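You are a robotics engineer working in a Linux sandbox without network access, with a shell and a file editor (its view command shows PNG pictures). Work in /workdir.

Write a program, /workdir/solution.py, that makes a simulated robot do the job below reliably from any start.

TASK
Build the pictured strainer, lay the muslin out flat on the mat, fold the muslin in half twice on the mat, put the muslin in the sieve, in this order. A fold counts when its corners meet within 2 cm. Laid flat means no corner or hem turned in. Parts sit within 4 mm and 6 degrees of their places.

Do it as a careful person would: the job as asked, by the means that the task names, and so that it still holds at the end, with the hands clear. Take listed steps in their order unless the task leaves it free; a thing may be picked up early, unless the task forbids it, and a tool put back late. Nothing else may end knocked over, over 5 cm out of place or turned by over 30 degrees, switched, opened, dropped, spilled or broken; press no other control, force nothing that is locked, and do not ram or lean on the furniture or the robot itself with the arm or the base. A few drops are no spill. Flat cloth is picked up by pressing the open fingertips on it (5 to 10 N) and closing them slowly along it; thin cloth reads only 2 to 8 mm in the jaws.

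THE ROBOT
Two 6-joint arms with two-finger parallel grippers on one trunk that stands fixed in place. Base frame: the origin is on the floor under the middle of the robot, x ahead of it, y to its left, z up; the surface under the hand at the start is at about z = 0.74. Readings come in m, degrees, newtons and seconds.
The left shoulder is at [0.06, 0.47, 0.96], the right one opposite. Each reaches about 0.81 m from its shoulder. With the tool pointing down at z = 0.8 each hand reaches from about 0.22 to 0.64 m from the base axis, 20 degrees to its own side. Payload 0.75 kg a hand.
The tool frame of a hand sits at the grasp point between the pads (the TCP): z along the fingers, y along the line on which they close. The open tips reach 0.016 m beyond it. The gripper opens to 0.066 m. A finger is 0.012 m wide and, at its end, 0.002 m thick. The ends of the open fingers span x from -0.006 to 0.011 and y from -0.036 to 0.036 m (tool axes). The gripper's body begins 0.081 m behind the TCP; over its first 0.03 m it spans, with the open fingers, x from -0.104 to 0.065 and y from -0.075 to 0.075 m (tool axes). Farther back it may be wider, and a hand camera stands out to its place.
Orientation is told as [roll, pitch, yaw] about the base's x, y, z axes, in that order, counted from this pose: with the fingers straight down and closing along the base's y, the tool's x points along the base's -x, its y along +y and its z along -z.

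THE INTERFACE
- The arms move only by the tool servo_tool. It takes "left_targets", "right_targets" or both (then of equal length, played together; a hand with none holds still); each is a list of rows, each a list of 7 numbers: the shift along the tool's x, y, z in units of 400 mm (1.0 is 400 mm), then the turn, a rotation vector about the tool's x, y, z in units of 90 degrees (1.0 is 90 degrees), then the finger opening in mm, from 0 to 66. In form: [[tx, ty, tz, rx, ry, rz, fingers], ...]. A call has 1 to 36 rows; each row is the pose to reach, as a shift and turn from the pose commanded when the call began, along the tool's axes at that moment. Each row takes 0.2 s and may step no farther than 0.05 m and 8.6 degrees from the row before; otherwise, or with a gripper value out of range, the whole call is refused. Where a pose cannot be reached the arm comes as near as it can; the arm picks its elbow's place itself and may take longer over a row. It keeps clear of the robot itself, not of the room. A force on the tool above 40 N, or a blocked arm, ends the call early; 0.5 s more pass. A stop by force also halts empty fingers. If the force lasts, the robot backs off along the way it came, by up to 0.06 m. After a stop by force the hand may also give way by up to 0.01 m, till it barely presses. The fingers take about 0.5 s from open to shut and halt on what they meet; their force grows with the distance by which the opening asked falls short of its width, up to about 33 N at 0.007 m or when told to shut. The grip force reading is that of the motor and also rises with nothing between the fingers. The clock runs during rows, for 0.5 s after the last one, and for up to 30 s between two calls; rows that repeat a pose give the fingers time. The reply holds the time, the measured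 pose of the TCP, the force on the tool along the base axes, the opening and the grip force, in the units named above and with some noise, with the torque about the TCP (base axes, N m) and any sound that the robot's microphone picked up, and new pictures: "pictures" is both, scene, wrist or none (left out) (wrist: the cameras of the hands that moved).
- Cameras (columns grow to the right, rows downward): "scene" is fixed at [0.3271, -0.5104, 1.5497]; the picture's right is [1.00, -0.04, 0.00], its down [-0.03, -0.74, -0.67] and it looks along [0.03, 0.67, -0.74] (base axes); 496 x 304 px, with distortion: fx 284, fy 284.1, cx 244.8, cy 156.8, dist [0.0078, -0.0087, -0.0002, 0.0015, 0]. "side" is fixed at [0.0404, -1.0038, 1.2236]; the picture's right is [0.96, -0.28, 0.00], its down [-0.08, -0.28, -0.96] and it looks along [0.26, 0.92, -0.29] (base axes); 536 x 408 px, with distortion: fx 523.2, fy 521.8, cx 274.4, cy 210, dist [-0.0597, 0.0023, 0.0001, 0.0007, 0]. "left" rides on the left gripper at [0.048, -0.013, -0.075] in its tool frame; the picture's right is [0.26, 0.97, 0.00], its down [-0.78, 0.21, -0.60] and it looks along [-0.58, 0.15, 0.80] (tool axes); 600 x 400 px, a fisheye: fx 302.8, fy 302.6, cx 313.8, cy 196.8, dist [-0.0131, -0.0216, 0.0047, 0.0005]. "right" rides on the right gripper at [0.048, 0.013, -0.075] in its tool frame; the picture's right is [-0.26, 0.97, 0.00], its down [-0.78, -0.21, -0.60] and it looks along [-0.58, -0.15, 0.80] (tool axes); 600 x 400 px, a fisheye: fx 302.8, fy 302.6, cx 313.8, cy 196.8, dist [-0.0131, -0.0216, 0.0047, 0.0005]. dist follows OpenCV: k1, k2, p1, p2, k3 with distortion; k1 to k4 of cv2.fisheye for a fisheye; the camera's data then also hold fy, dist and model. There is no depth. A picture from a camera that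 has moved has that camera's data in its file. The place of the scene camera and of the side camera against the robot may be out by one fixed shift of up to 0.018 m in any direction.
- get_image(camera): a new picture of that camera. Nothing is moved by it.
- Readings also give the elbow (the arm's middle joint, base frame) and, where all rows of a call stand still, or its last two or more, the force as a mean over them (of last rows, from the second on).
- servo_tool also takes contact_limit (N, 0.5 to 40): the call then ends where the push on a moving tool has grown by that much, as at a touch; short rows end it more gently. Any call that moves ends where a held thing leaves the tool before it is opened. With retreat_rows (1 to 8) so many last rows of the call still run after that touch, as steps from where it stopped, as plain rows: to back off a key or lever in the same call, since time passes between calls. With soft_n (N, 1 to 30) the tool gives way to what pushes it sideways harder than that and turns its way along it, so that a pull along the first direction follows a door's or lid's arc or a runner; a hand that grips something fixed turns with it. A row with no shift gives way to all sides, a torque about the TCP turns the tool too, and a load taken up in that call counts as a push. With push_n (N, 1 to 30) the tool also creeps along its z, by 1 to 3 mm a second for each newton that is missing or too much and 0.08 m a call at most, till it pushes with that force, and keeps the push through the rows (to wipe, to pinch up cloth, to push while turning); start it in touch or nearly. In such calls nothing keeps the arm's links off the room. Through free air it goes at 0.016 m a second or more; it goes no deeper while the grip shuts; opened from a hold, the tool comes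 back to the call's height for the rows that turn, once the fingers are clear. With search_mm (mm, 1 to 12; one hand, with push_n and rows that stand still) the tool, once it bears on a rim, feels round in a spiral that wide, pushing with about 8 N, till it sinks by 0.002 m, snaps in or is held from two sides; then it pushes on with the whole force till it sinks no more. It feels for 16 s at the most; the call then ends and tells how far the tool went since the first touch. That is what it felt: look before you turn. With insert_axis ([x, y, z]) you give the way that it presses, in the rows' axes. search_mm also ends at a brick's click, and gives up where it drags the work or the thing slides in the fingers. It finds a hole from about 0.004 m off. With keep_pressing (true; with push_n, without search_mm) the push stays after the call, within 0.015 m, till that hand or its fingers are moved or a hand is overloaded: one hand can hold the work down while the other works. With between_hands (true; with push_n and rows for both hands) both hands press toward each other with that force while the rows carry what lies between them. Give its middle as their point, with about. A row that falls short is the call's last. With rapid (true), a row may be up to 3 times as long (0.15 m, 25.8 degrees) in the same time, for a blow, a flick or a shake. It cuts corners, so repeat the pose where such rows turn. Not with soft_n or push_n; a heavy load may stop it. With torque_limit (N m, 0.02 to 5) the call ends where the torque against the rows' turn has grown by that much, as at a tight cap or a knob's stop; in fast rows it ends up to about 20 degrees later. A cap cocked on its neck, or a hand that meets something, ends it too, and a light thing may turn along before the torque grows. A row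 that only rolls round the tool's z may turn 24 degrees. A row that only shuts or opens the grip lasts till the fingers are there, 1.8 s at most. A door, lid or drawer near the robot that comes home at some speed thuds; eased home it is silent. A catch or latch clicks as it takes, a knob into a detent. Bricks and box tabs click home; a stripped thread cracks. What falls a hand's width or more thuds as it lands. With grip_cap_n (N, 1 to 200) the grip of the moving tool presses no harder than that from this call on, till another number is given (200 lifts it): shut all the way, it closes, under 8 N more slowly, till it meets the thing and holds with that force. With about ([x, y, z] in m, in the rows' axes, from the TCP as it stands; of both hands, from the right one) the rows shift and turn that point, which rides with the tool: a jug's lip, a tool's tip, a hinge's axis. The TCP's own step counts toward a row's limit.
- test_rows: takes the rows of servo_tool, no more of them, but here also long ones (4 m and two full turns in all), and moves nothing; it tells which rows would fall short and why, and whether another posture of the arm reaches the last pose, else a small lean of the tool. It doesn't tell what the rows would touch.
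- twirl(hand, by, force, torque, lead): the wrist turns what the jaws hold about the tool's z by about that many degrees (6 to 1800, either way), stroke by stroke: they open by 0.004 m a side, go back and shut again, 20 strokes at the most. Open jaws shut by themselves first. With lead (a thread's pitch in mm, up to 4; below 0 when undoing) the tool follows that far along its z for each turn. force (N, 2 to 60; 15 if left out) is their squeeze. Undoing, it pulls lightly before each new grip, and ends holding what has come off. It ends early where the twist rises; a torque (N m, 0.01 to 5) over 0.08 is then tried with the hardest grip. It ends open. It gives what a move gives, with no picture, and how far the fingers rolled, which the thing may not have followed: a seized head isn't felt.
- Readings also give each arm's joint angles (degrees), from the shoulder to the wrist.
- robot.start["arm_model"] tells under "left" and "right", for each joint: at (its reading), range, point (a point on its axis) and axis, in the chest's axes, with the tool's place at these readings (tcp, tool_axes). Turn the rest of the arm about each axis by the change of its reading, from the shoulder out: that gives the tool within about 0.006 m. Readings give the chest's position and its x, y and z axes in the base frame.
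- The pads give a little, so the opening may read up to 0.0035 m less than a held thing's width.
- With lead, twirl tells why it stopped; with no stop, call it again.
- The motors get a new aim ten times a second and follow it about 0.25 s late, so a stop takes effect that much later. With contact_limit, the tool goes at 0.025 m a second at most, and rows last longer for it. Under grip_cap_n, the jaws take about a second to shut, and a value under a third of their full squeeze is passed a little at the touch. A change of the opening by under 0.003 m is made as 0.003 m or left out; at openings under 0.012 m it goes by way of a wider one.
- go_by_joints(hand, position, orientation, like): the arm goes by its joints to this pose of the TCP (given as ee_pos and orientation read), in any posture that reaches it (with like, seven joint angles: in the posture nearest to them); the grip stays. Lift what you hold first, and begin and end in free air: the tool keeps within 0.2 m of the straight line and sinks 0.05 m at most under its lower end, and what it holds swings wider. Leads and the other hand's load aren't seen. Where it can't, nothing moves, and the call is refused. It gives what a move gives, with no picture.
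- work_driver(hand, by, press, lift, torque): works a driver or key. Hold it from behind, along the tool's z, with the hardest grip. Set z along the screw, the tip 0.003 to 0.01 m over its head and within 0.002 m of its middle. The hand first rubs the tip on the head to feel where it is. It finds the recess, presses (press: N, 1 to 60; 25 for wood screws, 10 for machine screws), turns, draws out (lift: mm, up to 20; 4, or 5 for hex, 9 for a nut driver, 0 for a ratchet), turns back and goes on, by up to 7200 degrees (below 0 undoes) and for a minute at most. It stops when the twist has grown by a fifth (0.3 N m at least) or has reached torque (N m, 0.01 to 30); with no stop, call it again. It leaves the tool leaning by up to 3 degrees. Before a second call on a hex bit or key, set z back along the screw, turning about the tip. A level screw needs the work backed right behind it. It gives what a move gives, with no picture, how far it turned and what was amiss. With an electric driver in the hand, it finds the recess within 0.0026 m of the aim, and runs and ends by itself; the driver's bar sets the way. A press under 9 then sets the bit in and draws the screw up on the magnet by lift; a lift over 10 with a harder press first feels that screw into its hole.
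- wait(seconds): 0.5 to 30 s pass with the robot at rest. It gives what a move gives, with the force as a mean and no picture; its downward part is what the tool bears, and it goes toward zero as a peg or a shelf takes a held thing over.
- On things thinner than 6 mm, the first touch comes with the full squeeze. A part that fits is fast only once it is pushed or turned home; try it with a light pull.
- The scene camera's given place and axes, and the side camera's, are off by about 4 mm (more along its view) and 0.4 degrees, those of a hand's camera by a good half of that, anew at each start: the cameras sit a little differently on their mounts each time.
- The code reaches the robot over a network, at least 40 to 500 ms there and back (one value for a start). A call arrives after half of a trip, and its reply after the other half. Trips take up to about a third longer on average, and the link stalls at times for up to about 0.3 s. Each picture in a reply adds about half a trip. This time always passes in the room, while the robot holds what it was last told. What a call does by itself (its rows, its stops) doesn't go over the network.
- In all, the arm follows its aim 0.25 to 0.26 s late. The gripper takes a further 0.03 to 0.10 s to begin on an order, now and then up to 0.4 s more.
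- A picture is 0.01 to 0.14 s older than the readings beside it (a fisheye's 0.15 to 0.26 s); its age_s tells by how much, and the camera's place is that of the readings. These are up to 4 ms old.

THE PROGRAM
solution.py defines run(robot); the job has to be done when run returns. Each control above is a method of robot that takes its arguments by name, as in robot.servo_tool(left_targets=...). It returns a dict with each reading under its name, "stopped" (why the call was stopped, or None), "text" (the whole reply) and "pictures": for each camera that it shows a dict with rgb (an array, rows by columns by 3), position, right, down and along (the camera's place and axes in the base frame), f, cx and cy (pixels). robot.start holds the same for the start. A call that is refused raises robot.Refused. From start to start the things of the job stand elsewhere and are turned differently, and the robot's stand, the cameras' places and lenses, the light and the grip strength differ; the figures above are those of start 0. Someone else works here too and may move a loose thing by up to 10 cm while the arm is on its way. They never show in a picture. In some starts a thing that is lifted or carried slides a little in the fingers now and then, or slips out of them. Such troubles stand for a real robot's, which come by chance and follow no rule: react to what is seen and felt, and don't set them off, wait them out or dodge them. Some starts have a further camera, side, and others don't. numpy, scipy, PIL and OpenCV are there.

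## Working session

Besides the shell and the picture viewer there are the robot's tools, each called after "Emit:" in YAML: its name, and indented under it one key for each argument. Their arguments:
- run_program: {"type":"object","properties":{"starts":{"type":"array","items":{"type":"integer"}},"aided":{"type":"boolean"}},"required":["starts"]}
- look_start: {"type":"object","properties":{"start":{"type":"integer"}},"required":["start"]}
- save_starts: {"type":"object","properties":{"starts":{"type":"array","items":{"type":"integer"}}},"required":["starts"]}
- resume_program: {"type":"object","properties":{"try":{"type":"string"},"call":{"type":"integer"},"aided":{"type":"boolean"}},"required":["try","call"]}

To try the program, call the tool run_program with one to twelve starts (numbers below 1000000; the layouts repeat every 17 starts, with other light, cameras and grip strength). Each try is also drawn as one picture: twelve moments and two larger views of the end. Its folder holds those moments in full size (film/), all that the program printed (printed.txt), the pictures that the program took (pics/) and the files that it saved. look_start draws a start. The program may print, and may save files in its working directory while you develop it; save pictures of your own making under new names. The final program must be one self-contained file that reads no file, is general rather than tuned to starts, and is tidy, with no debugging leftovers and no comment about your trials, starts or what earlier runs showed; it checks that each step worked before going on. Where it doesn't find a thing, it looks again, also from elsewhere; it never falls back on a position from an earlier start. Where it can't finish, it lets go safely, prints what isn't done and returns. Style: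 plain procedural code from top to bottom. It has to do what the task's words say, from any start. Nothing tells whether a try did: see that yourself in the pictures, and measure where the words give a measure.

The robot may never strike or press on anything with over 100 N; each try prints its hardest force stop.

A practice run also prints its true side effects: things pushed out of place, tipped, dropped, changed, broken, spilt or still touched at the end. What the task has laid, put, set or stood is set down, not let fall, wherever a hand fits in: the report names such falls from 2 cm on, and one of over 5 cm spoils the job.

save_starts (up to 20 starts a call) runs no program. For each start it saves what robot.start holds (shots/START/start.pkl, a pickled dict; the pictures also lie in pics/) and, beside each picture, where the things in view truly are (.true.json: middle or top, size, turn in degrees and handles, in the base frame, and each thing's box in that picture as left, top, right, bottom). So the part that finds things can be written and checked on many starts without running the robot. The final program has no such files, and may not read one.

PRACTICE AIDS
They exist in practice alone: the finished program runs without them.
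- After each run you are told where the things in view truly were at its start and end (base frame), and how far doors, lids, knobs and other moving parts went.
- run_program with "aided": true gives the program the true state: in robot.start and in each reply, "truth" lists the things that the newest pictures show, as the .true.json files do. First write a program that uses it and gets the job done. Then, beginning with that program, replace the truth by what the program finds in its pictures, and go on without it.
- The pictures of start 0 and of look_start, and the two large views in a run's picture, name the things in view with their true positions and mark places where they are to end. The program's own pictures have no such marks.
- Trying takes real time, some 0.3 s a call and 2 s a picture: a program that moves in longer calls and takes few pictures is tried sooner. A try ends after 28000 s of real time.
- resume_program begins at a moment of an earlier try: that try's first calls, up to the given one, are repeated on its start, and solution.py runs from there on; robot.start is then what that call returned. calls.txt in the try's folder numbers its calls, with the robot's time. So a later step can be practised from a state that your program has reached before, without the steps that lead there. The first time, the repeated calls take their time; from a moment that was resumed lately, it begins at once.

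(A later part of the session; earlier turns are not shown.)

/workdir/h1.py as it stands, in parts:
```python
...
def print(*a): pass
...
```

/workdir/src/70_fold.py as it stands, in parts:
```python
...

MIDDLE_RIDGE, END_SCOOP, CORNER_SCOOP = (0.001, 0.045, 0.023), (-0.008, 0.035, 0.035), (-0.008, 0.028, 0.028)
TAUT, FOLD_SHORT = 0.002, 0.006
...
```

```bash
cd /workdir; cat > s9.py <<'EOF'
"""fold history: true corners in the strip's frame at each stage"""
import sys,re,glob,ast,numpy as np
np.set_printoptions(linewidth=200,suppress=True)
for d in sorted(glob.glob(f'runs/{sys.argv[1]}_start*'),key=lambda d:int(d.split('start')[1])):
    k=d.split('start')[1]
    if len(sys.argv)>2 and k not in sys.argv[2:]: continue
    L=[l.split('] ',1)[-1] for l in open(d+'/log.txt').read().split('\n')]
    C=lambda l:np.array(ast.literal_eval(re.search(r'(\[\[.*\]\])',l).group(1)))
    for i,l in enumerate(L):
        if l.startswith('fold plan'):
            j=next((j for j in range(i,len(L)) if L[j].startswith('lower')),None)
            if j is None: continue
            low=[int(x) for x in re.findall(r'\((\d)\)',L[j])];a=np.radians(float(l.split()[3]));tr=np.array([float(x) for x in re.search(r'\[(.*?)\]',l).group(1).split()])
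            R=np.array([[np.cos(a),np.sin(a),0],tr,[0,0,1]]);flat=C([x for x in L[:i] if 'cloth seen' in x][-1]);e=next(j for j in range(i,len(L)) if 'cloth seen' in L[j])
            s='%s F1 flatz %s open %s '%(k,(flat[:,2]*1e3-744).round().astype(int),[x for x in L[i:e] if x.startswith('lifted')][-1][7:].replace(' ',''))
            for x in L[i:e+1]:
                if re.match(r'\s+cloth (hanging|seen)',x) and '[[' in x:
                    c=C(x);s+=' '+x.split()[1][:4]
                    for lo in sorted(low,key=lambda n:c[n]@R[0]):
                        up=[n for n in ((lo+1)%4,(lo-1)%4) if n not in low];s+=' %s'%((R@(c[up[0]]-c[lo]))*1e3).round().astype(int) if up else ' ?'
            print(s,'|',L[e-1][5:].split('gaps')[0])
EOF
python3 s9.py 029; echo; for k in 17 22 24 25 26; do echo == $k; awk '/end turn/{p=1} p' runs/029_start$k/log.txt | grep -E "end turn|cloth (down|seen|hanging|end)|turned|^.{12,14}seen|SIEVE" | cut -d']' -f2- | sed 's/0\.\([0-9]\)/.\1/g; s/, /,/g' | cut -c1-150 | head -14; done
```

```text
17 F1 flatz [1 1 4 1] open [0.002,0.0016]  hang [  2 -21   1] [-4 -1 11] seen [ 3 -3  2] [-7  8 -1] | 0.521 0.0044 [0.1227 0.2441 0.1183 0.2535] 
19 F1 flatz [5 5 6 6] open [0.0015,0.0015]  hang [  4 -33   8] [  0 -15   2] seen [ 3  2 10] [-2 -1  4] | 0.523 0.0034 [0.1237 0.2473 0.12   0.2485] 
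20 F1 flatz [2 7 8 1] open [0.0009,0.0016]  hang [10 -8  6] [-51 -90   2] seen [14 -9 -1] [-54 -85   6] | 0.354 0.0172 [0.1316 0.2232 0.0911 0.1772] 
22 F1 flatz [ 2 11  4  4] open [0.0014,0.0017]  hang [ -4 -14  -4] [ -1 -25   8] seen [ 0 -6  1] [-1  0 11] | 0.521 0.0037 [0.1209 0.248  0.1192 0.2542] 
23 F1 flatz [ 1 14  8  7] open [0.0017]  hang [ -9 -25  31] [ -5 -13  -4] seen [-6 25 12] [-13  -3  10] | 0.514 0.0077 [0.1184 0.2479 0.1196 0.2527] 
24 F1 flatz [ 8  5  5 13] open [0.0017,0.0018]  hang [ -1 -38  24] [-13 -36  -7] seen [-13  25   4] [-14  -8   7] | 0.533 0.0087 [0.1231 0.2426 0.1232 0.2619] 
25 F1 flatz [4 2 3 1] open [0.0019,0.002]  hang [ 17 -29  16] [ -6 -31  -9] seen [ 2 19  3] [  0 -11   1] | 0.503 0.0076 [0.1158 0.2386 0.121  0.2551] 
26 F1 flatz [9 1 4 1] open [0.0017,0.0017]  hang [-19 -15  24] [ -7 -20 -11] seen [-19  22   0] [ -6 -13   2] | 0.544 0.0104 [0.1288 0.2519 0.1188 0.2563] 
28 F1 flatz [ 7  1  1 10] open [0.0017,0.0017]  hang [  4 -25   3] [ 6 -3 -6] seen [ 0  2 10] [  8 -10   5] | 0.52 0.0063 [0.1227 0.2481 0.1163 0.2503] 

== 17
 end turn left [.5049 .0824 .744 ] [ .304  -.0182  .744 ] [ -6.   1. -63.] .88
 seen .46 .0198 [.1078 .2609 .1117 .2284] gaps [52. 69. 75. 66.] 0
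   cloth seen [[.498,.116,.744],[.299,.039,.747],[.292,.054,.746],[.489,.119,.752]] .44 .768 [.213 .017 .208 .012]
 end turn left [.522  .0963 .744 ] [ .3063 -.0135  .744 ] [ -6.   1. -63.] .88
 turned [-1.5484  1.073  -.7765] [.3428 .0051 .7575] .0016
   cloth down [[.338,.032,.776],[.299,.038,.747],[.288,.055,.745],[.331,.029,.785]] .25 .794 [.049 .02  .064 .012]
 seen .231 .0147 [.1178 .1293 .0966 .125 ] gaps [ 86.  86.  90. 103.] 0
   cloth seen [[.297,.009,.77],[.298,.038,.747],[.288,.055,.745],[.277,.019,.761]] .25 .781 [.037 .02  .041 .024]
   cloth hanging [[.26,.424,.944],[.301,.462,.945],[.279,.464,.921],[.275,.425,.924]] .11 1.08 [.056 .033 .039 .025]
   cloth down [[.297,.395,.872],[.369,.431,.905],[.314,.445,.887],[.295,.406,.874]] .2 .913 [.087 .06  .045 .011]
 SIEVE True
   cloth end [[.296,.396,.871],[.368,.431,.906],[.314,.445,.885],[.294,.406,.874]] .2 .911 [.087 .06  .045 .011]
   cloth end [[.296,.396,.871],[.368,.431,.906],[.314,.445,.885],[.294,.406,.874]] .2 .911 [.087 .06  .045 .011]
   cloth end [[.296,.396,.871],[.368,.431,.906],[.314,.445,.885],[.294,.406,.874]] .2 .911 [.087 .06  .045 .011]
== 22
 end turn left [.5078 .0784 .744 ] [ .286  -.0403  .744 ] [ -5.  -1. -62.] .88
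 turned [ .4685 -1.7007 -.6018] [ .3353 -.0139  .7575] .0024
   cloth down [[.324,.026,.764],[.307,.009,.774],[.268,.013,.747],[.269,.004,.745]] .28 .804 [.026 .048 .009 .062]
 seen .284 .0063 [.1232 .1345 .1249 .1328] gaps [86. 85. 82. 88.] 0
   cloth seen [[.31,.016,.762],[.292,.0,.755],[.268,.013,.748],[.269,.004,.745]] .29 .769 [.025 .028 .01  .046]
   cloth hanging [[.29,.485,.952],[.288,.472,.941],[.305,.481,.913],[.31,.476,.917]] .11 1.076 [.017 .034 .008 .041]
   cloth down [[.333,.447,.892],[.325,.453,.879],[.324,.467,.907],[.332,.468,.9]] .22 .907 [.016 .031 .011 .022]
 SIEVE True
   cloth end [[.331,.449,.892],[.323,.454,.878],[.324,.466,.907],[.332,.468,.9]] .22 .907 [.017 .031 .011 .021]
   cloth end [[.331,.449,.892],[.323,.454,.878],[.324,.466,.907],[.332,.468,.9]] .22 .907 [.017 .031 .011 .021]
   cloth end [[.331,.449,.892],[.323,.454,.878],[.324,.466,.907],[.332,.468,.9]] .22 .907 [.017 .031 .011 .021]
== 24
 end turn left [.3128 .0074 .744 ] [.4857 .1583 .744 ] [ -8.  -7. -49.] .88
 turned [ .1306 -.7982 -2.3771] [.4435 .1215 .758 ] .0032
   cloth down [[.418,.153,.759],[.436,.139,.769],[.432,.197,.75],[.477,.189,.747]] .25 .79 [.025 .061 .046 .07 ]
 seen .233 .0128 [.1247 .1162 .1206 .1064] gaps [ 95.  92.  92. 101.] 0
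   cloth seen [[.421,.157,.757],[.457,.152,.77],[.432,.196,.75],[.477,.189,.747]] .25 .79 [.039 .054 .046 .065]
   cloth hanging [[.459,.46,.821],[.485,.482,.828],[.457,.431,.805],[.483,.437,.809]] .11 .971 [.035 .063 .027 .035]
   cloth down [[.487,.422,.769],[.523,.447,.761],[.469,.425,.755],[.502,.407,.744]] .24 .784 [.045 .059 .039 .033]
 SIEVE True
   cloth end [[.486,.426,.765],[.523,.448,.758],[.468,.425,.755],[.502,.407,.744]] .25 .786 [.044 .06  .04  .033]
   cloth end [[.486,.426,.765],[.523,.448,.758],[.468,.425,.755],[.502,.407,.744]] .25 .786 [.044 .06  .04  .033]
   cloth end [[.486,.426,.765],[.523,.448,.758],[.468,.425,.755],[.502,.407,.744]] .25 .786 [.044 .06  .04  .033]
== 25
 end turn left [ .2831 -.0065  .744 ] [.4537 .1447 .744 ] [  2.  -3. -48.] .88
 turned [ 1.0127  .2666 -.6187] [.423  .1176 .757 ] .0024
   cloth down [[.385,.145,.774],[.401,.153,.769],[.411,.176,.745],[.401,.15,.745]] .24 .777 [.019 .035 .028 .033]
 seen .237 .0053 [.1176 .1295 .1022 .1215] gaps [88. 89. 95. 95.] 0
   cloth seen [[.399,.157,.781],[.403,.159,.767],[.41,.176,.745],[.401,.15,.745]] .24 .781 [.015 .029 .028 .037]
   cloth hanging [[.226,.481,.947],[.246,.47,.938],[.254,.461,.911],[.266,.463,.923]] .11 1.079 [.025 .03  .017 .05 ]
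   cloth down [[.255,.415,.896],[.273,.433,.872],[.264,.454,.866],[.313,.422,.863]] .26 .903 [.035 .024 .059 .067]
 SIEVE True
   cloth end [[.254,.417,.895],[.273,.434,.871],[.264,.454,.865],[.313,.422,.863]] .27 .902 [.035 .023 .059 .067]
   cloth end [[.254,.417,.895],[.273,.434,.871],[.264,.454,.865],[.313,.422,.863]] .27 .902 [.035 .023 .059 .067]
   cloth end [[.254,.417,.895],[.273,.434,.871],[.264,.454,.865],[.313,.422,.863]] .27 .902 [.035 .023 .059 .067]
== 26
 end turn left [.5079 .1589 .744 ] [.3031 .0079 .744 ] [ -1.   1. -54.] .88
 turned [-.3711  .1718 -1.681 ] [.3482 .0411 .757 ] .0027
   cloth down [[.282,.061,.745],[.285,.038,.745],[.303,.073,.778],[.322,.056,.776]] .28 .779 [.023 .051 .026 .051]
 seen .268 .0061 [.1312 .1234 .1194 .1252] gaps [89. 84. 86. 87.] 0
   cloth seen [[.282,.061,.745],[.284,.036,.745],[.278,.056,.748],[.295,.044,.749]] .27 .768 [.025 .021 .021 .022]
 seen .232 .0106 [.1207 .1091 .1216 .1198] gaps [101.  99. 107.  95.] 0
   cloth seen [[.473,.059,.746],[.456,.036,.748],[.427,.033,.747],[.426,.058,.749]] .24 .788 [.029 .029 .025 .047]
 seen .323 .0155 [.1158 .1835 .1316 .1403] gaps [ 86.  87.  72. 105.] 0
   cloth seen [[.478,.046,.749],[.38,.028,.755],[.337,.05,.753],[.388,.065,.753]] .32 .789 [.1   .048 .053 .092]
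   cloth hanging [[.6,-.126,1.024],[.62,.02,.842],[.624,.198,.965],[.636,.08,.92]] .15 1.024 [.234 .216 .127 .234]
   cloth down [[.343,-.095,.758],[.526,.013,.756],[.378,.204,.759],[.465,.08,.746]] .51 .76 [.213 .242 .152 .214]
 seen .501 .0182 [.2031 .225  .2502 .0933] gaps [119.  14.  40.  69.] 0
   cloth seen [[.332,-.075,.761],[.517,.042,.75],[.37,.22,.745],[.448,.115,.746]] .49 .764 [.219 .231 .131 .223]
   cloth hanging [[.211,.005,.846],[.241,-.044,1.002],[.267,.171,1.006],[.269,.053,1.0]] .21 1.032 [.166 .217 .118 .171]
```

```bash
cd /workdir; which gcc cc g++ clang tcc; python3 -c "import numba" 2>&1 | tail -1; for k in 17 19 20 22 23 24 25 26 28; do echo == $k; awk '/fold plan/{p=1} /^.*lower/{if(p)exit} p' runs/029_start$k/log.txt | grep -E "fold plan|pressed|shut|stopped" | cut -d']' -f2- | sed 's/array//g; s/(0.001, 0.045, 0.023)//; s/\([0-9]\.[0-9]\)[0-9]*/\1/g; s/  */ /g' | cut -c1-130; done
python3 - <<'EOF'
import glob,re
sp=[]
for k in (17,19,22,28,23,24,25,26,20):
    d=f'runs/029_start{k}';c=int(re.search(r'\[ *(\d+) [^\]]*\] FOLD1',open(d+'/log.txt').read()).group(1));cks=[int(f[-7:-4]) for f in sorted(glob.glob(d+'/ck_*'))];sp.append(f'{k}:{cks.index(c)}:1')
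for k in (17,22,26):
    d=f'runs/029_start{k}';c=int(re.findall(r'\[ *(\d+) [^\]]*\] FOLD2',open(d+'/log.txt').read())[-1]);cks=[int(f[-7:-4]) for f in sorted(glob.glob(d+'/ck_*'))];sp.append(f'{k}:{cks.index(c)}:1')
import os;os.system('python3 m1.py 029 '+' '.join(sp))
EOF
```

```text
ModuleNotFoundError: No module named 'numba'
== 17
 fold plan 2.3 30.0 [ 0.5 -0.8 -0. ] [([ 0., -0., 107.]), ([-11., -11., 30.]), ([ 14., 4., 107.]), ([ 9., -15., 30.])]
 pressed left [ 0.6 -0.6 0.0] [0.7 0. 8.3] [ 0. -0. 107.]
 pressed right [ 1.3 -0.0 1.0] [ 2.8 -0.2 11.1] [ 14. 4. 107.]
 shut left 0.0 [-1.3 0.5 0.0] [0.2 0.2 4.7]
 shut right 0.0 [-0.2 1.0 1.1] [2.5 1.1 7.5]
== 19
 fold plan 1.6 30.0 [ 0.5 -0.8 -0. ] [([ 0., -0., 74.]), ([-7., -7., 30.]), ([14., -4., 74.]), ([ 9., -15., 30.])]
 pressed left [ 1.4 -1.0 0.8] [ 1.1 -1.2 7.4] [ 0. -0. 74.]
 pressed right [-0.8 -0.1 0.0] [ 3. 3.4 11.7] [14. -4. 74.]
 shut left 0.0 [-1.7 2.2 0.8] [-1.4 1.8 1.6]
 shut right 0.0 [-0.1 -0.8 0.1] [0.6 0.6 7.8]
== 20
 fold plan 1.9 30.0 [ 0.5 -0.8 -0. ] [([ 0., -0., 83.]), ([-10., -11., 30.]), ([15., -2., 83.]), ([ 9., -15., 30.])]
 pressed left [ 0.6 -0.9 -0.5 ] [ 2.8 -2.1 9.2] [ 0. -0. 83.]
 pressed right [-0.3 -0.3 0.3] [3.5 1.6 9.7] [15. -2. 83.]
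 shut left 0.0 [-0.4 0.9 -0.4] [-0.6 1.8 3.4]
 shut right 0.0 [ 0.2 -0.1 0.4] [3.1 1.5 9.3]
== 22
 fold plan 2.2 30.0 [ 0.5 -0.8 -0. ] [([ 0., -0., 104.]), ([-11., -10., 30.]), ([ 15., 4., 104.]), ([ 9., -15., 30.])]
 pressed left [ 0.8 -0.2 -0.1] [-0.1 1.2 4.2] [ 0. -0. 104.]
 pressed right [1.4 0.1 0.2] [ 2.9 1.3 10.1] [ 15. 4. 104.]
 shut left 0.0 [-1.4 2.5 -0.3 ] [-1.2 1.2 1.7]
 shut right 0.0 [-3.0 -1.3 0.7] [-1.9 -1.6 2.3]
== 23
 fold plan 1.6 40.0 [ 0.6 -0.7 -0. ] [([ 5., -0., 87.]), ([ 0., -0., 40.]), ([15., -1., 87.]), ([ 11., -13., 40.])]
 pressed left [-0.0 -0.4 -0.1] [ 3.4 -1.9 6.3] [ 5. -0. 87.]
 pressed right [-0.2 0.6 0.1] [0.5 0.6 6.2] [15. -1. 87.]
 shut left 0.0 [ 0.2 0.3 -0.3] [ 1.7 -2.8 6.5]
 shut right 0.0 [-0.4 0.0 0.1] [-1.3 0.8 4.7]
 pressed right (-0.0, 0.0, 0.0) [0.8 0.7 0.3] [0.6 2.1 9.9] [15. -1. 87.]
 shut right 0.0 [-1.2 -2.0 0.4] [-0.3 1. 5.5]
== 24
 fold plan 1.7 40.0 [ 0.6 -0.7 -0. ] [([ 0., -0., 88.]), ([-3., -4., 40.]), ([15., -1., 88.]), ([ 11., -13., 40.])]
 pressed left [0.5 0.3 0.1] [ 2.2 0.1 10.4] [ 0. -0. 88.]
 pressed right [ 1.9 -0.2 0.5] [1.1 2.5 6.6] [15. -1. 88.]
 shut left 0.0 [-0.6 -0.2 0.3] [1.2 0.5 2.3]
 shut right 0.0 [-1.6 -0.8 0.7] [-3.6 -5. 2.8]
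== 25
 fold plan 1.4 40.0 [ 0.6 -0.7 -0. ] [([ 1., -10., 7.]), ([ 0., -0., 40.]), ([ 2., -15., 7.]), ([ 11., -13., 40.])]
 pressed left [ 2.1 -1.7 1.6] [ 3.8 -5.9 13.4] [ 1. -10. 7.]
 pressed right [0.1 1.2 0.1] [ 2.1 4.4 10.7] [ 2. -15. 7.]
 shut left 0.0 [-2.3 -0.4 1.8] [-6.3 6.3 2.9]
 shut right 0.0 [-0.9 0.6 0.0] [2.4 6.7 7.4]
== 26
 fold plan 1.6 40.0 [ 0.6 -0.7 -0. ] [([ 0., -0., 84.]), ([-3., -4., 40.]), ([15., -2., 84.]), ([ 11., -13., 40.])]
 pressed left [ 1.1 -0.6 0.7] [ 1.3 -1.6 5.4] [ 0. -0. 84.]
 pressed right [1.0 1.7 0.4] [0.9 0.8 5.2] [15. -2. 84.]
 shut left 0.0 [-0.8 0.6 0.7] [0.5 0. 5.5]
 shut right 0.0 [-1.6 -0.7 0.7] [-2.6 -3.4 2.8]
== 28
 fold plan 1.9 30.0 [ 0.5 -0.8 -0. ] [([ 0., -0., 87.]), ([-10., -11., 30.]), ([15., -1., 87.]), ([ 9., -15., 30.])]
 pressed left [ 1.1 -0.7 0.7] [ 1.7 -1.8 3.5] [ 0. -0. 87.]
 pressed right [ 0.5 -0.0 0.4] [1.9 3. 7.9] [15. -1. 87.]
 shut left 0.0 [-1.4 0.7 0.3] [-3.2 0.8 10.1]
 shut right 0.0 [-0.1 -1.2 0.2] [3. 2.2 7.8]which: no gcc in (/usr/local/sbin:/usr/local/bin:/usr/sbin:/usr/bin:/sbin:/bin)
which: no cc in (/usr/local/sbin:/usr/local/bin:/usr/sbin:/usr/bin:/sbin:/bin)
which: no g++ in (/usr/local/sbin:/usr/local/bin:/usr/sbin:/usr/bin:/sbin:/bin)
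which: no clang in (/usr/local/sbin:/usr/local/bin:/usr/sbin:/usr/bin:/sbin:/bin)
which: no tcc in (/usr/local/sbin:/usr/local/bin:/usr/sbin:/usr/bin:/sbin:/bin)
```

View /workdir/v/m.png

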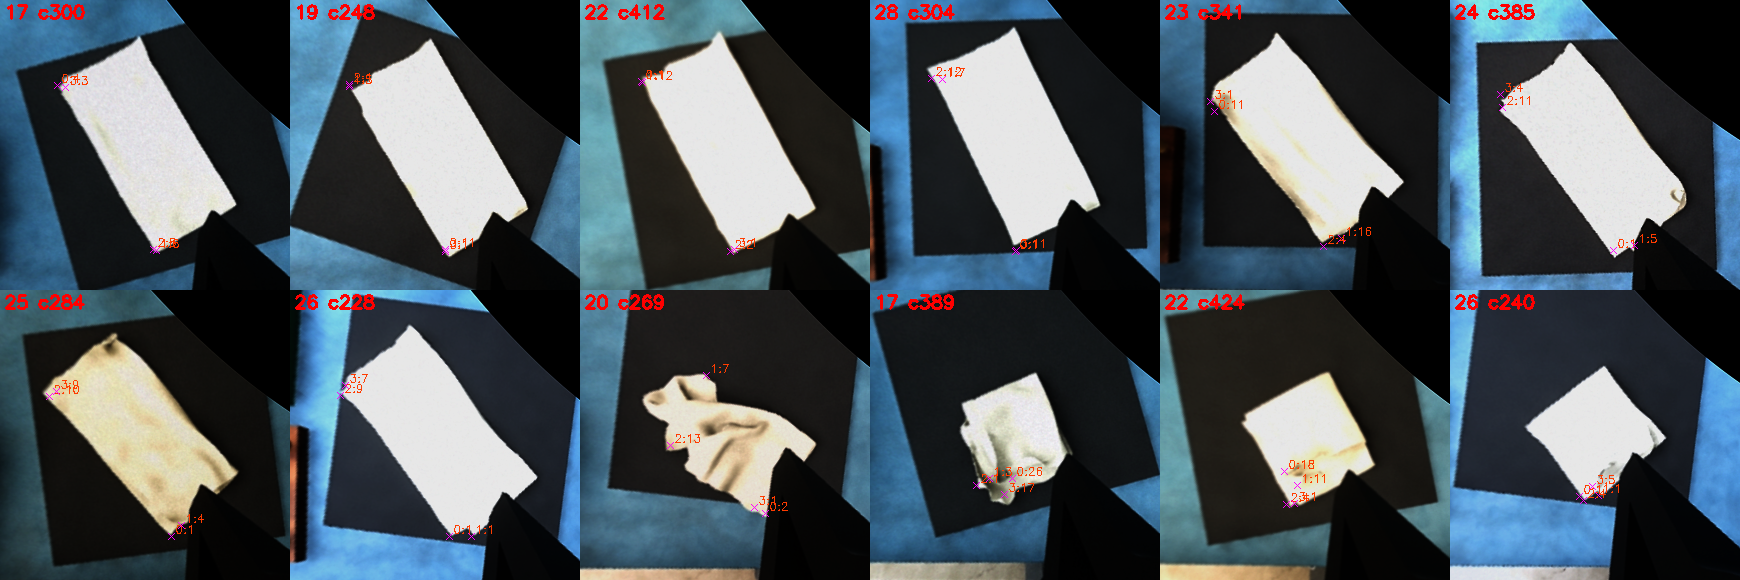

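```bash
cd /workdir; wc -l src/*.py; cat src/10_geom.py src/20_arm.py
```

```text
    99 src/10_geom.py
   262 src/20_arm.py
   175 src/30_vision.py
   104 src/35_filter.py
   161 src/40_space.py
    51 src/45_map.py
   130 src/50_things.py
   145 src/52_find.py
   279 src/55_build.py
   175 src/60_cloth.py
   144 src/63_pinch.py
   223 src/65_handle.py
   193 src/70_fold.py
    21 src/80_main.py
  2162 total
import cv2
import numpy as np

TABLE, TABLE_EDGE = 0.74, 0.222
HANDS = ("left", "right")
SIDES = {"left": 1.0, "right": -1.0}
DOWN = np.diag([-1.0, 1.0, -1.0])
UP = np.array([0.0, 0.0, 1.0])


class GiveUp(Exception):
    """A step cannot be finished."""


# ---------------------------------------------------------------- poses

def rot(vector):
    return cv2.Rodrigues(np.asarray(vector, float))[0]


def rotvec(R):
    skew = np.array([R[2, 1] - R[1, 2], R[0, 2] - R[2, 0], R[1, 0] - R[0, 1]]) / 2
    sine, cosine = np.linalg.norm(skew), (np.trace(R) - 1) / 2
    if cosine < -0.99:
        return cv2.Rodrigues(np.ascontiguousarray(R))[0].ravel()
    return skew * np.arctan2(sine, cosine) / max(sine, 1e-15)


def pose(R=np.eye(3), p=(0, 0, 0)):
    T = np.eye(4)
    T[:3, :3], T[:3, 3] = R, p
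    return T


def inv(T):
    return pose(T[:3, :3].T, -T[:3, :3].T @ T[:3, 3])


def apply(T, points):
    return np.asarray(points, float) @ T[:3, :3].T + T[:3, 3]


def from6(v):
    return pose(rot(v[3:]), v[:3])


def to6(T):
    return np.r_[T[:3, 3], rotvec(T[:3, :3])]


def upright(x, y, z, yaw=0.0):
    return pose(rot(UP * yaw), (x, y, z))


def shifted(T, shift):
    return pose(T[:3, :3], T[:3, 3] + shift)


def raised(T, height):
    return shifted(T, UP * height)


def yaw_of(T):
    return np.arctan2(T[1, 0], T[0, 0])


def lean_of(axis):
    """The rotation vector that turns the vertical into this axis."""
    return unit(np.cross(UP, axis)) * np.arccos(np.clip(axis[2], -1, 1))


def wrap(angle, period=2 * np.pi):
    return (angle + period / 2) % period - period / 2


def unit(v):
    return v / (np.linalg.norm(v, axis=-1, keepdims=True) + 1e-12)


def heading(angle):
    return np.array([np.cos(angle), np.sin(angle), 0.0])


def bearing(v):
    return np.arctan2(v[1], v[0])


def tool_axes(yaw=0.0, pitch=0.0, roll=0.0):
    return rot(UP * yaw) @ rot([0, pitch, 0]) @ rot([roll, 0, 0]) @ DOWN


def between(A, B, share):
    turn = rotvec(A[:3, :3].T @ B[:3, :3])
    return pose(A[:3, :3] @ rot(turn * share), A[:3, 3] + (B[:3, 3] - A[:3, 3]) * share)


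def spread(*sigmas):
    return np.diag(np.concatenate([np.atleast_1d(s) for s in sigmas]) ** 2.0)


# ---------------------------------------------------------------- arms

JOINTS = [0, 1, 3, 4, 5, 6]
OPEN = 66.0
STIFFNESS = np.degrees([4.2, 4.2, 3.8, 2.2, 2.2, 2.2])


def chain(arm, q):
    """The tool's pose at the joint angles q, and its Jacobian."""
    T, points, axes = np.eye(4), [], []
    for axis, point, turn in zip(arm["axes"], arm["points"], q - arm["at"]):
        points.append(apply(T, point))
        axes.append(T[:3, :3] @ axis)
        R = rot(axis * turn)
        T = T @ pose(R, point - R @ point)
    T = T @ arm["tool"]
    return T, np.c_[np.cross(axes, T[:3, 3] - np.array(points)), axes].T


def solve_joints(arm, T, q):
    """Joint angles near q that put the tool at T, or None."""
    for _ in range(40):
        now, J = chain(arm, q)
        miss = np.r_[T[:3, 3] - now[:3, 3], rotvec(T[:3, :3] @ now[:3, :3].T)]
        if np.abs(miss).max() < 2e-6:
            return q
        step = np.linalg.solve(J.T @ J + 1e-7 * np.eye(6), J.T @ miss)
        q = q + step * min(1.0, 0.3 / np.abs(step).max())
        q[2] = max(q[2], np.radians(13.0))
    return None


def fresh_joints(arm, T):
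    """Joint angles for T with the elbow up and the wrist bent down, or None."""
    side = SIDES[arm["hand"]]
    way = bearing(apply(T, [0, 0, -0.2]) - arm["points"][1])
    roll = wrap(np.arctan2(-T[0, 1], T[1, 1]) - way)
    return solve_joints(arm, T, np.array([-side * way, 0.3, 1.3, 0.0, 1.3, side * roll]))


def reachable(arm, T):
    q = fresh_joints(arm, T)
    return (q is not None and q[2] > np.radians(30.0) and q[4] > np.radians(15.0)
            and bool(np.all((q > arm["range"][:, 0] + 0.1) & (q < arm["range"][:, 1] - 0.1))))


def within_reach(arm, T):
    """T, drawn toward the shoulder if the arm is too short for it."""
    span = apply(T, [0, 0, -0.2]) - arm["points"][1]
    return shifted(T, -unit(span) * max(np.linalg.norm(span) - 0.598, 0.0))


def new_arm(start, hand):
    model, chest = start["arm_model"][hand], np.array(start["chest position"])
    axes = rot(rotvec(np.array(model["tool_axes"]).T @ DOWN)) @ DOWN
    return {"hand": hand, "at": np.radians(model["at"])[JOINTS], "range": np.radians(model["range"])[JOINTS],
            "axes": unit(np.array(model["axis"])[JOINTS]), "points": np.array(model["point"])[JOINTS] + chest,
            "tool": pose(axes, np.array(model["tcp"]) + chest),
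            "trim": np.zeros((2, 6)), "load": 0.0, "grip": OPEN, "lost_aim": True}


def take_readings(w, reply):
    w["reply"] = reply
    for hand in HANDS:
        arm = w[hand]
        roll, pitch, yaw = np.radians(reply[hand + "_orientation"])
        arm["read"] = pose(tool_axes(yaw, pitch, roll), reply[hand + "_ee_pos"])
        coarse = np.radians(reply[hand + "_joint angles"])[JOINTS]
        fine = solve_joints(arm, arm["read"], coarse)
        arm["q"] = fine if fine is not None and np.abs(fine - coarse).max() < 0.02 else coarse
        arm["opening"] = reply[hand + "_opening"]
        arm["force"] = np.array(reply.get(hand + "_mean force", reply[hand + "_wrist_force"]))


def arm_errors(w, hand, state=None):
    """What the filter holds of an arm: its joints' errors, its camera mount's error, and its height error."""
    own = (w["state"] if state is None else state)[13 * HANDS.index(hand):]
    return own[:6], own[6:12], own[12]


def tool(w, hand, q=None, state=None):
    """Where the tool truly is at these joint readings."""
    joints, _, height = arm_errors(w, hand, state)
    return raised(chain(w[hand], (w[hand]["q"] if q is None else q) + joints)[0], height)


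def readings_for(w, hand, T, near):
    """The joint readings at which the tool truly is at T."""
    joints, _, height = arm_errors(w, hand)
    q = solve_joints(w[hand], within_reach(w[hand], raised(T, -height)), near + joints)
    if q is None:
        raise GiveUp("the %s arm cannot reach %s" % (hand, np.round(T[:3, 3], 2)))
    return q - joints


def reset_aim(w, hand):
    """Stay in place by an absolute command, after which the arm's aim is known again."""
    arm = w[hand]
    q = arm["q"] - softness(arm, arm["q"])[0]
    aim = chain(arm, q)[0]
    R = aim[:3, :3] @ DOWN
    angles = np.degrees([np.arctan2(R[2, 1], R[2, 2]), -np.arcsin(R[2, 0]), np.arctan2(R[1, 0], R[0, 0])])
    try:
        take_readings(w, w["robot"].go_by_joints(hand=hand, position=aim[:3, 3].tolist(), orientation=angles.tolist(),
                                                 like=np.insert(np.degrees(q), 2, 0.0).tolist()))
    except w["robot"].Refused:
        return
    arm["aim"], arm["lost_aim"] = aim, False


def regain_aims(w, hands):
    for hand in hands:
        if w[hand]["lost_aim"]:
            reset_aim(w, hand)


def play(w, aims, grips, **options):
    """Send each hand's list of aims and openings; tell whether they all ran."""
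    count = len(next(iter(aims.values())))
    for first in range(0, count, 36):
        rows = {}
        for hand in aims:
            steps = [to6(inv(w[hand]["aim"]) @ T) for T in aims[hand][first:first + 36]]
            rows[hand + "_targets"] = [[*map(float, v[:3] / 0.4), *map(float, v[3:] / (np.pi / 2)), float(g)]
                                       for v, g in zip(steps, grips[hand][first:])]
        shown = options.get("pictures", "none") if first + 36 >= count else "none"
        reply = w["robot"].servo_tool(**rows, **{**options, "pictures": shown})
        take_readings(w, reply)
        for hand in aims:
            arm = w[hand]
            arm["aim"], arm["grip"] = aims[hand][:first + 36][-1], grips[hand][:first + 36][-1]
            if reply["stopped"] or "push_n" in options or hand + " hand out of reach" in reply["text"]:
                arm["aim"], arm["lost_aim"] = arm["read"], True
            if reply["stopped"]:
                arm["grip"] = grips[hand][0]
        if reply["stopped"]:
            return False
    return True


def split_turn(arm, T):
    """A tool's lean as a rotation vector, and its yaw counted from the way that the arm reaches out."""
    lean = lean_of(-T[:3, 2])
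    R, way = rot(-lean) @ T[:3, :3], bearing(apply(T, [0, 0, -0.2]) - arm["points"][1])
    return np.r_[lean[:2], way + wrap(np.arctan2(-R[0, 1], R[1, 1]) - way)]


def turn_between(arm, A, B):
    return np.linalg.norm(split_turn(arm, B) - split_turn(arm, A))


def swung(arm, A, B, share):
    """A pose on the way from A to B, turning the way round that the wrist allows."""
    turn = split_turn(arm, A) * (1 - share) + split_turn(arm, B) * share
    return pose(rot([turn[0], turn[1], 0.0]) @ tool_axes(turn[2]), A[:3, 3] + (B[:3, 3] - A[:3, 3]) * share)


def lay_path(w, starts, goals, step):
    """Cut the straight lines through each hand's goals into rows, the same number for all hands."""
    paths = {hand: [starts[hand]] for hand in goals}
    for leg in range(len(next(iter(goals.values())))):
        ends = {hand: (paths[hand][-1], goals[hand][leg]) for hand in goals}
        count = max(max(np.linalg.norm(B[:3, 3] - A[:3, 3]) / step, turn_between(w[hand], A, B) / min(0.125, step * 6))
                    for hand, (A, B) in ends.items())
        count = max(int(np.ceil(count)), 1)
        for hand, (A, B) in ends.items():
            paths[hand] += [swung(w[hand], A, B, k / count) for k in range(1, count + 1)]
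    for path in paths.values():
        path.insert(-1, between(path[-2], path[-1], 0.7))
    return paths


def softness(arm, q):
    """How far each joint sags under gravity, and how far it trails its aim because of friction."""
    shoulder, elbow, wrist = -chain(arm, q)[1][2, [1, 2, 4]]
    torque = 19.1 * shoulder - 7.6 * elbow - 7.2 * wrist + arm["load"] * shoulder
    sag = np.array([0.0, 0.1 + 0.19 * torque, 0.25, 0.0, 0.05, 0.0])
    drag = np.array([0.12, 0.48 + 0.096 * abs(torque), 0.46, 0.08, 0.26, 0.11])
    return np.radians(sag), np.radians(drag)


def lead_friction(w, hand, path, force):
    """Aims that make the joints follow the path in spite of their friction, and the ways they turn last."""
    arm = w[hand]
    q, slack, way, angles, ways = arm["q"], arm["q"], np.zeros(6), [], []
    for T in path:
        q = readings_for(w, hand, T, q)
        moving = np.abs(q - slack) > 0.001
        way = np.where(moving, np.sign(q - slack), way)
        slack = np.where(moving, q - way * 0.001, slack)
        angles.append(q)
        ways.append(way)
    ways[0] = ways[1]
    aims = []
    for q, turning in zip(angles + [angles[-1]] * 2, ways + [way, 0 * way]):
        sag, drag = softness(arm, q)
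        trim = arm["trim"].mean(0) + turning * (arm["trim"][1] - arm["trim"][0]) / 2
        push = force @ chain(arm, q)[1][:3] / STIFFNESS
        aims.append(chain(arm, q - sag + turning * drag + trim + push)[0])
    return aims, angles[-1], way


def pressing_aim(arm, q, force):
    """The aim that makes the tool, when it rests on something at the joint readings q, bear down with this force."""
    sag, drag = softness(arm, q)
    torques = -force * chain(arm, q)[1][2]
    return chain(arm, q - sag + torques / STIFFNESS + 0.5 * drag * (np.arange(6) == 1))[0]


def within_row_limits(w, aims):
    """Put in extra rows wherever a step is too long for one."""
    out = {hand: [w[hand]["aim"]] for hand in aims}
    for row in range(len(next(iter(aims.values())))):
        sizes = [to6(inv(out[hand][-1]) @ aims[hand][row]) for hand in aims]
        count = 1 + int(max(max(np.linalg.norm(v[:3]) / 0.048, np.linalg.norm(v[3:]) / 0.145) for v in sizes))
        for hand in aims:
            last = out[hand][-1]
            out[hand] += [between(last, aims[hand][row], k / count) for k in range(1, count + 1)]
    return {hand: rows[1:] for hand, rows in out.items()}


def move_hands(w, goals, step=0.035, grip=None, learn=False, forces=None, **options):
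    """Move the tools along straight lines through their goals; tell whether the move ran to its end.

    `grip` is one opening, or each hand's openings in the last rows; `forces` is what each hand exerts on the way."""
    paths = lay_path(w, {hand: tool(w, hand) for hand in goals}, goals, step)
    plans = {hand: lead_friction(w, hand, paths[hand], forces[hand] if forces else np.zeros(3)) for hand in goals}
    aims = within_row_limits(w, {hand: plans[hand][0] for hand in goals})
    lasts = grip if isinstance(grip, dict) else {hand: [w[hand]["grip"] if grip is None else grip] for hand in goals}
    grips = {hand: ([lasts[hand][0]] * len(aims[hand]) + lasts[hand])[-len(aims[hand]):] for hand in goals}
    done = play(w, aims, grips, **options)
    for hand, (_, wanted, way) in plans.items():
        arm = w[hand]
        if done and learn and not arm["lost_aim"]:
            limit = 0.6 * softness(arm, wanted)[1] + 0.001
            arm["trim"] = np.clip(arm["trim"] + 0.5 * (wanted - arm["q"]) * np.array([way < 0, way > 0]), -limit, limit)
    return done


def move(w, hand, *goals, **options):
    return move_hands(w, {hand: list(goals)}, **options)


def miss_of(w, hand, goal, point=(0, 0, 0)):
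    """How far a point that rides with the tool is from its goal."""
    return apply(tool(w, hand), point) - apply(goal, point)


def settle(w, hand, goal, tolerance=0.001, point=(0, 0, 0), tries=4, **options):
    """Creep to the goal in free air until the readings agree with it."""
    for _ in range(tries):
        miss = miss_of(w, hand, goal, point)
        if np.linalg.norm(miss * [1, 1, 0.5]) < tolerance:
            return True
        move(w, hand, goal, step=0.008, learn=True, **options)
    return False


def set_grips(w, hands, opening, **options):
    """Change the opening while the arms stand still."""
    return play(w, {hand: [w[hand]["aim"]] * 2 for hand in hands}, dict.fromkeys(hands, [opening] * 2), **options)
```

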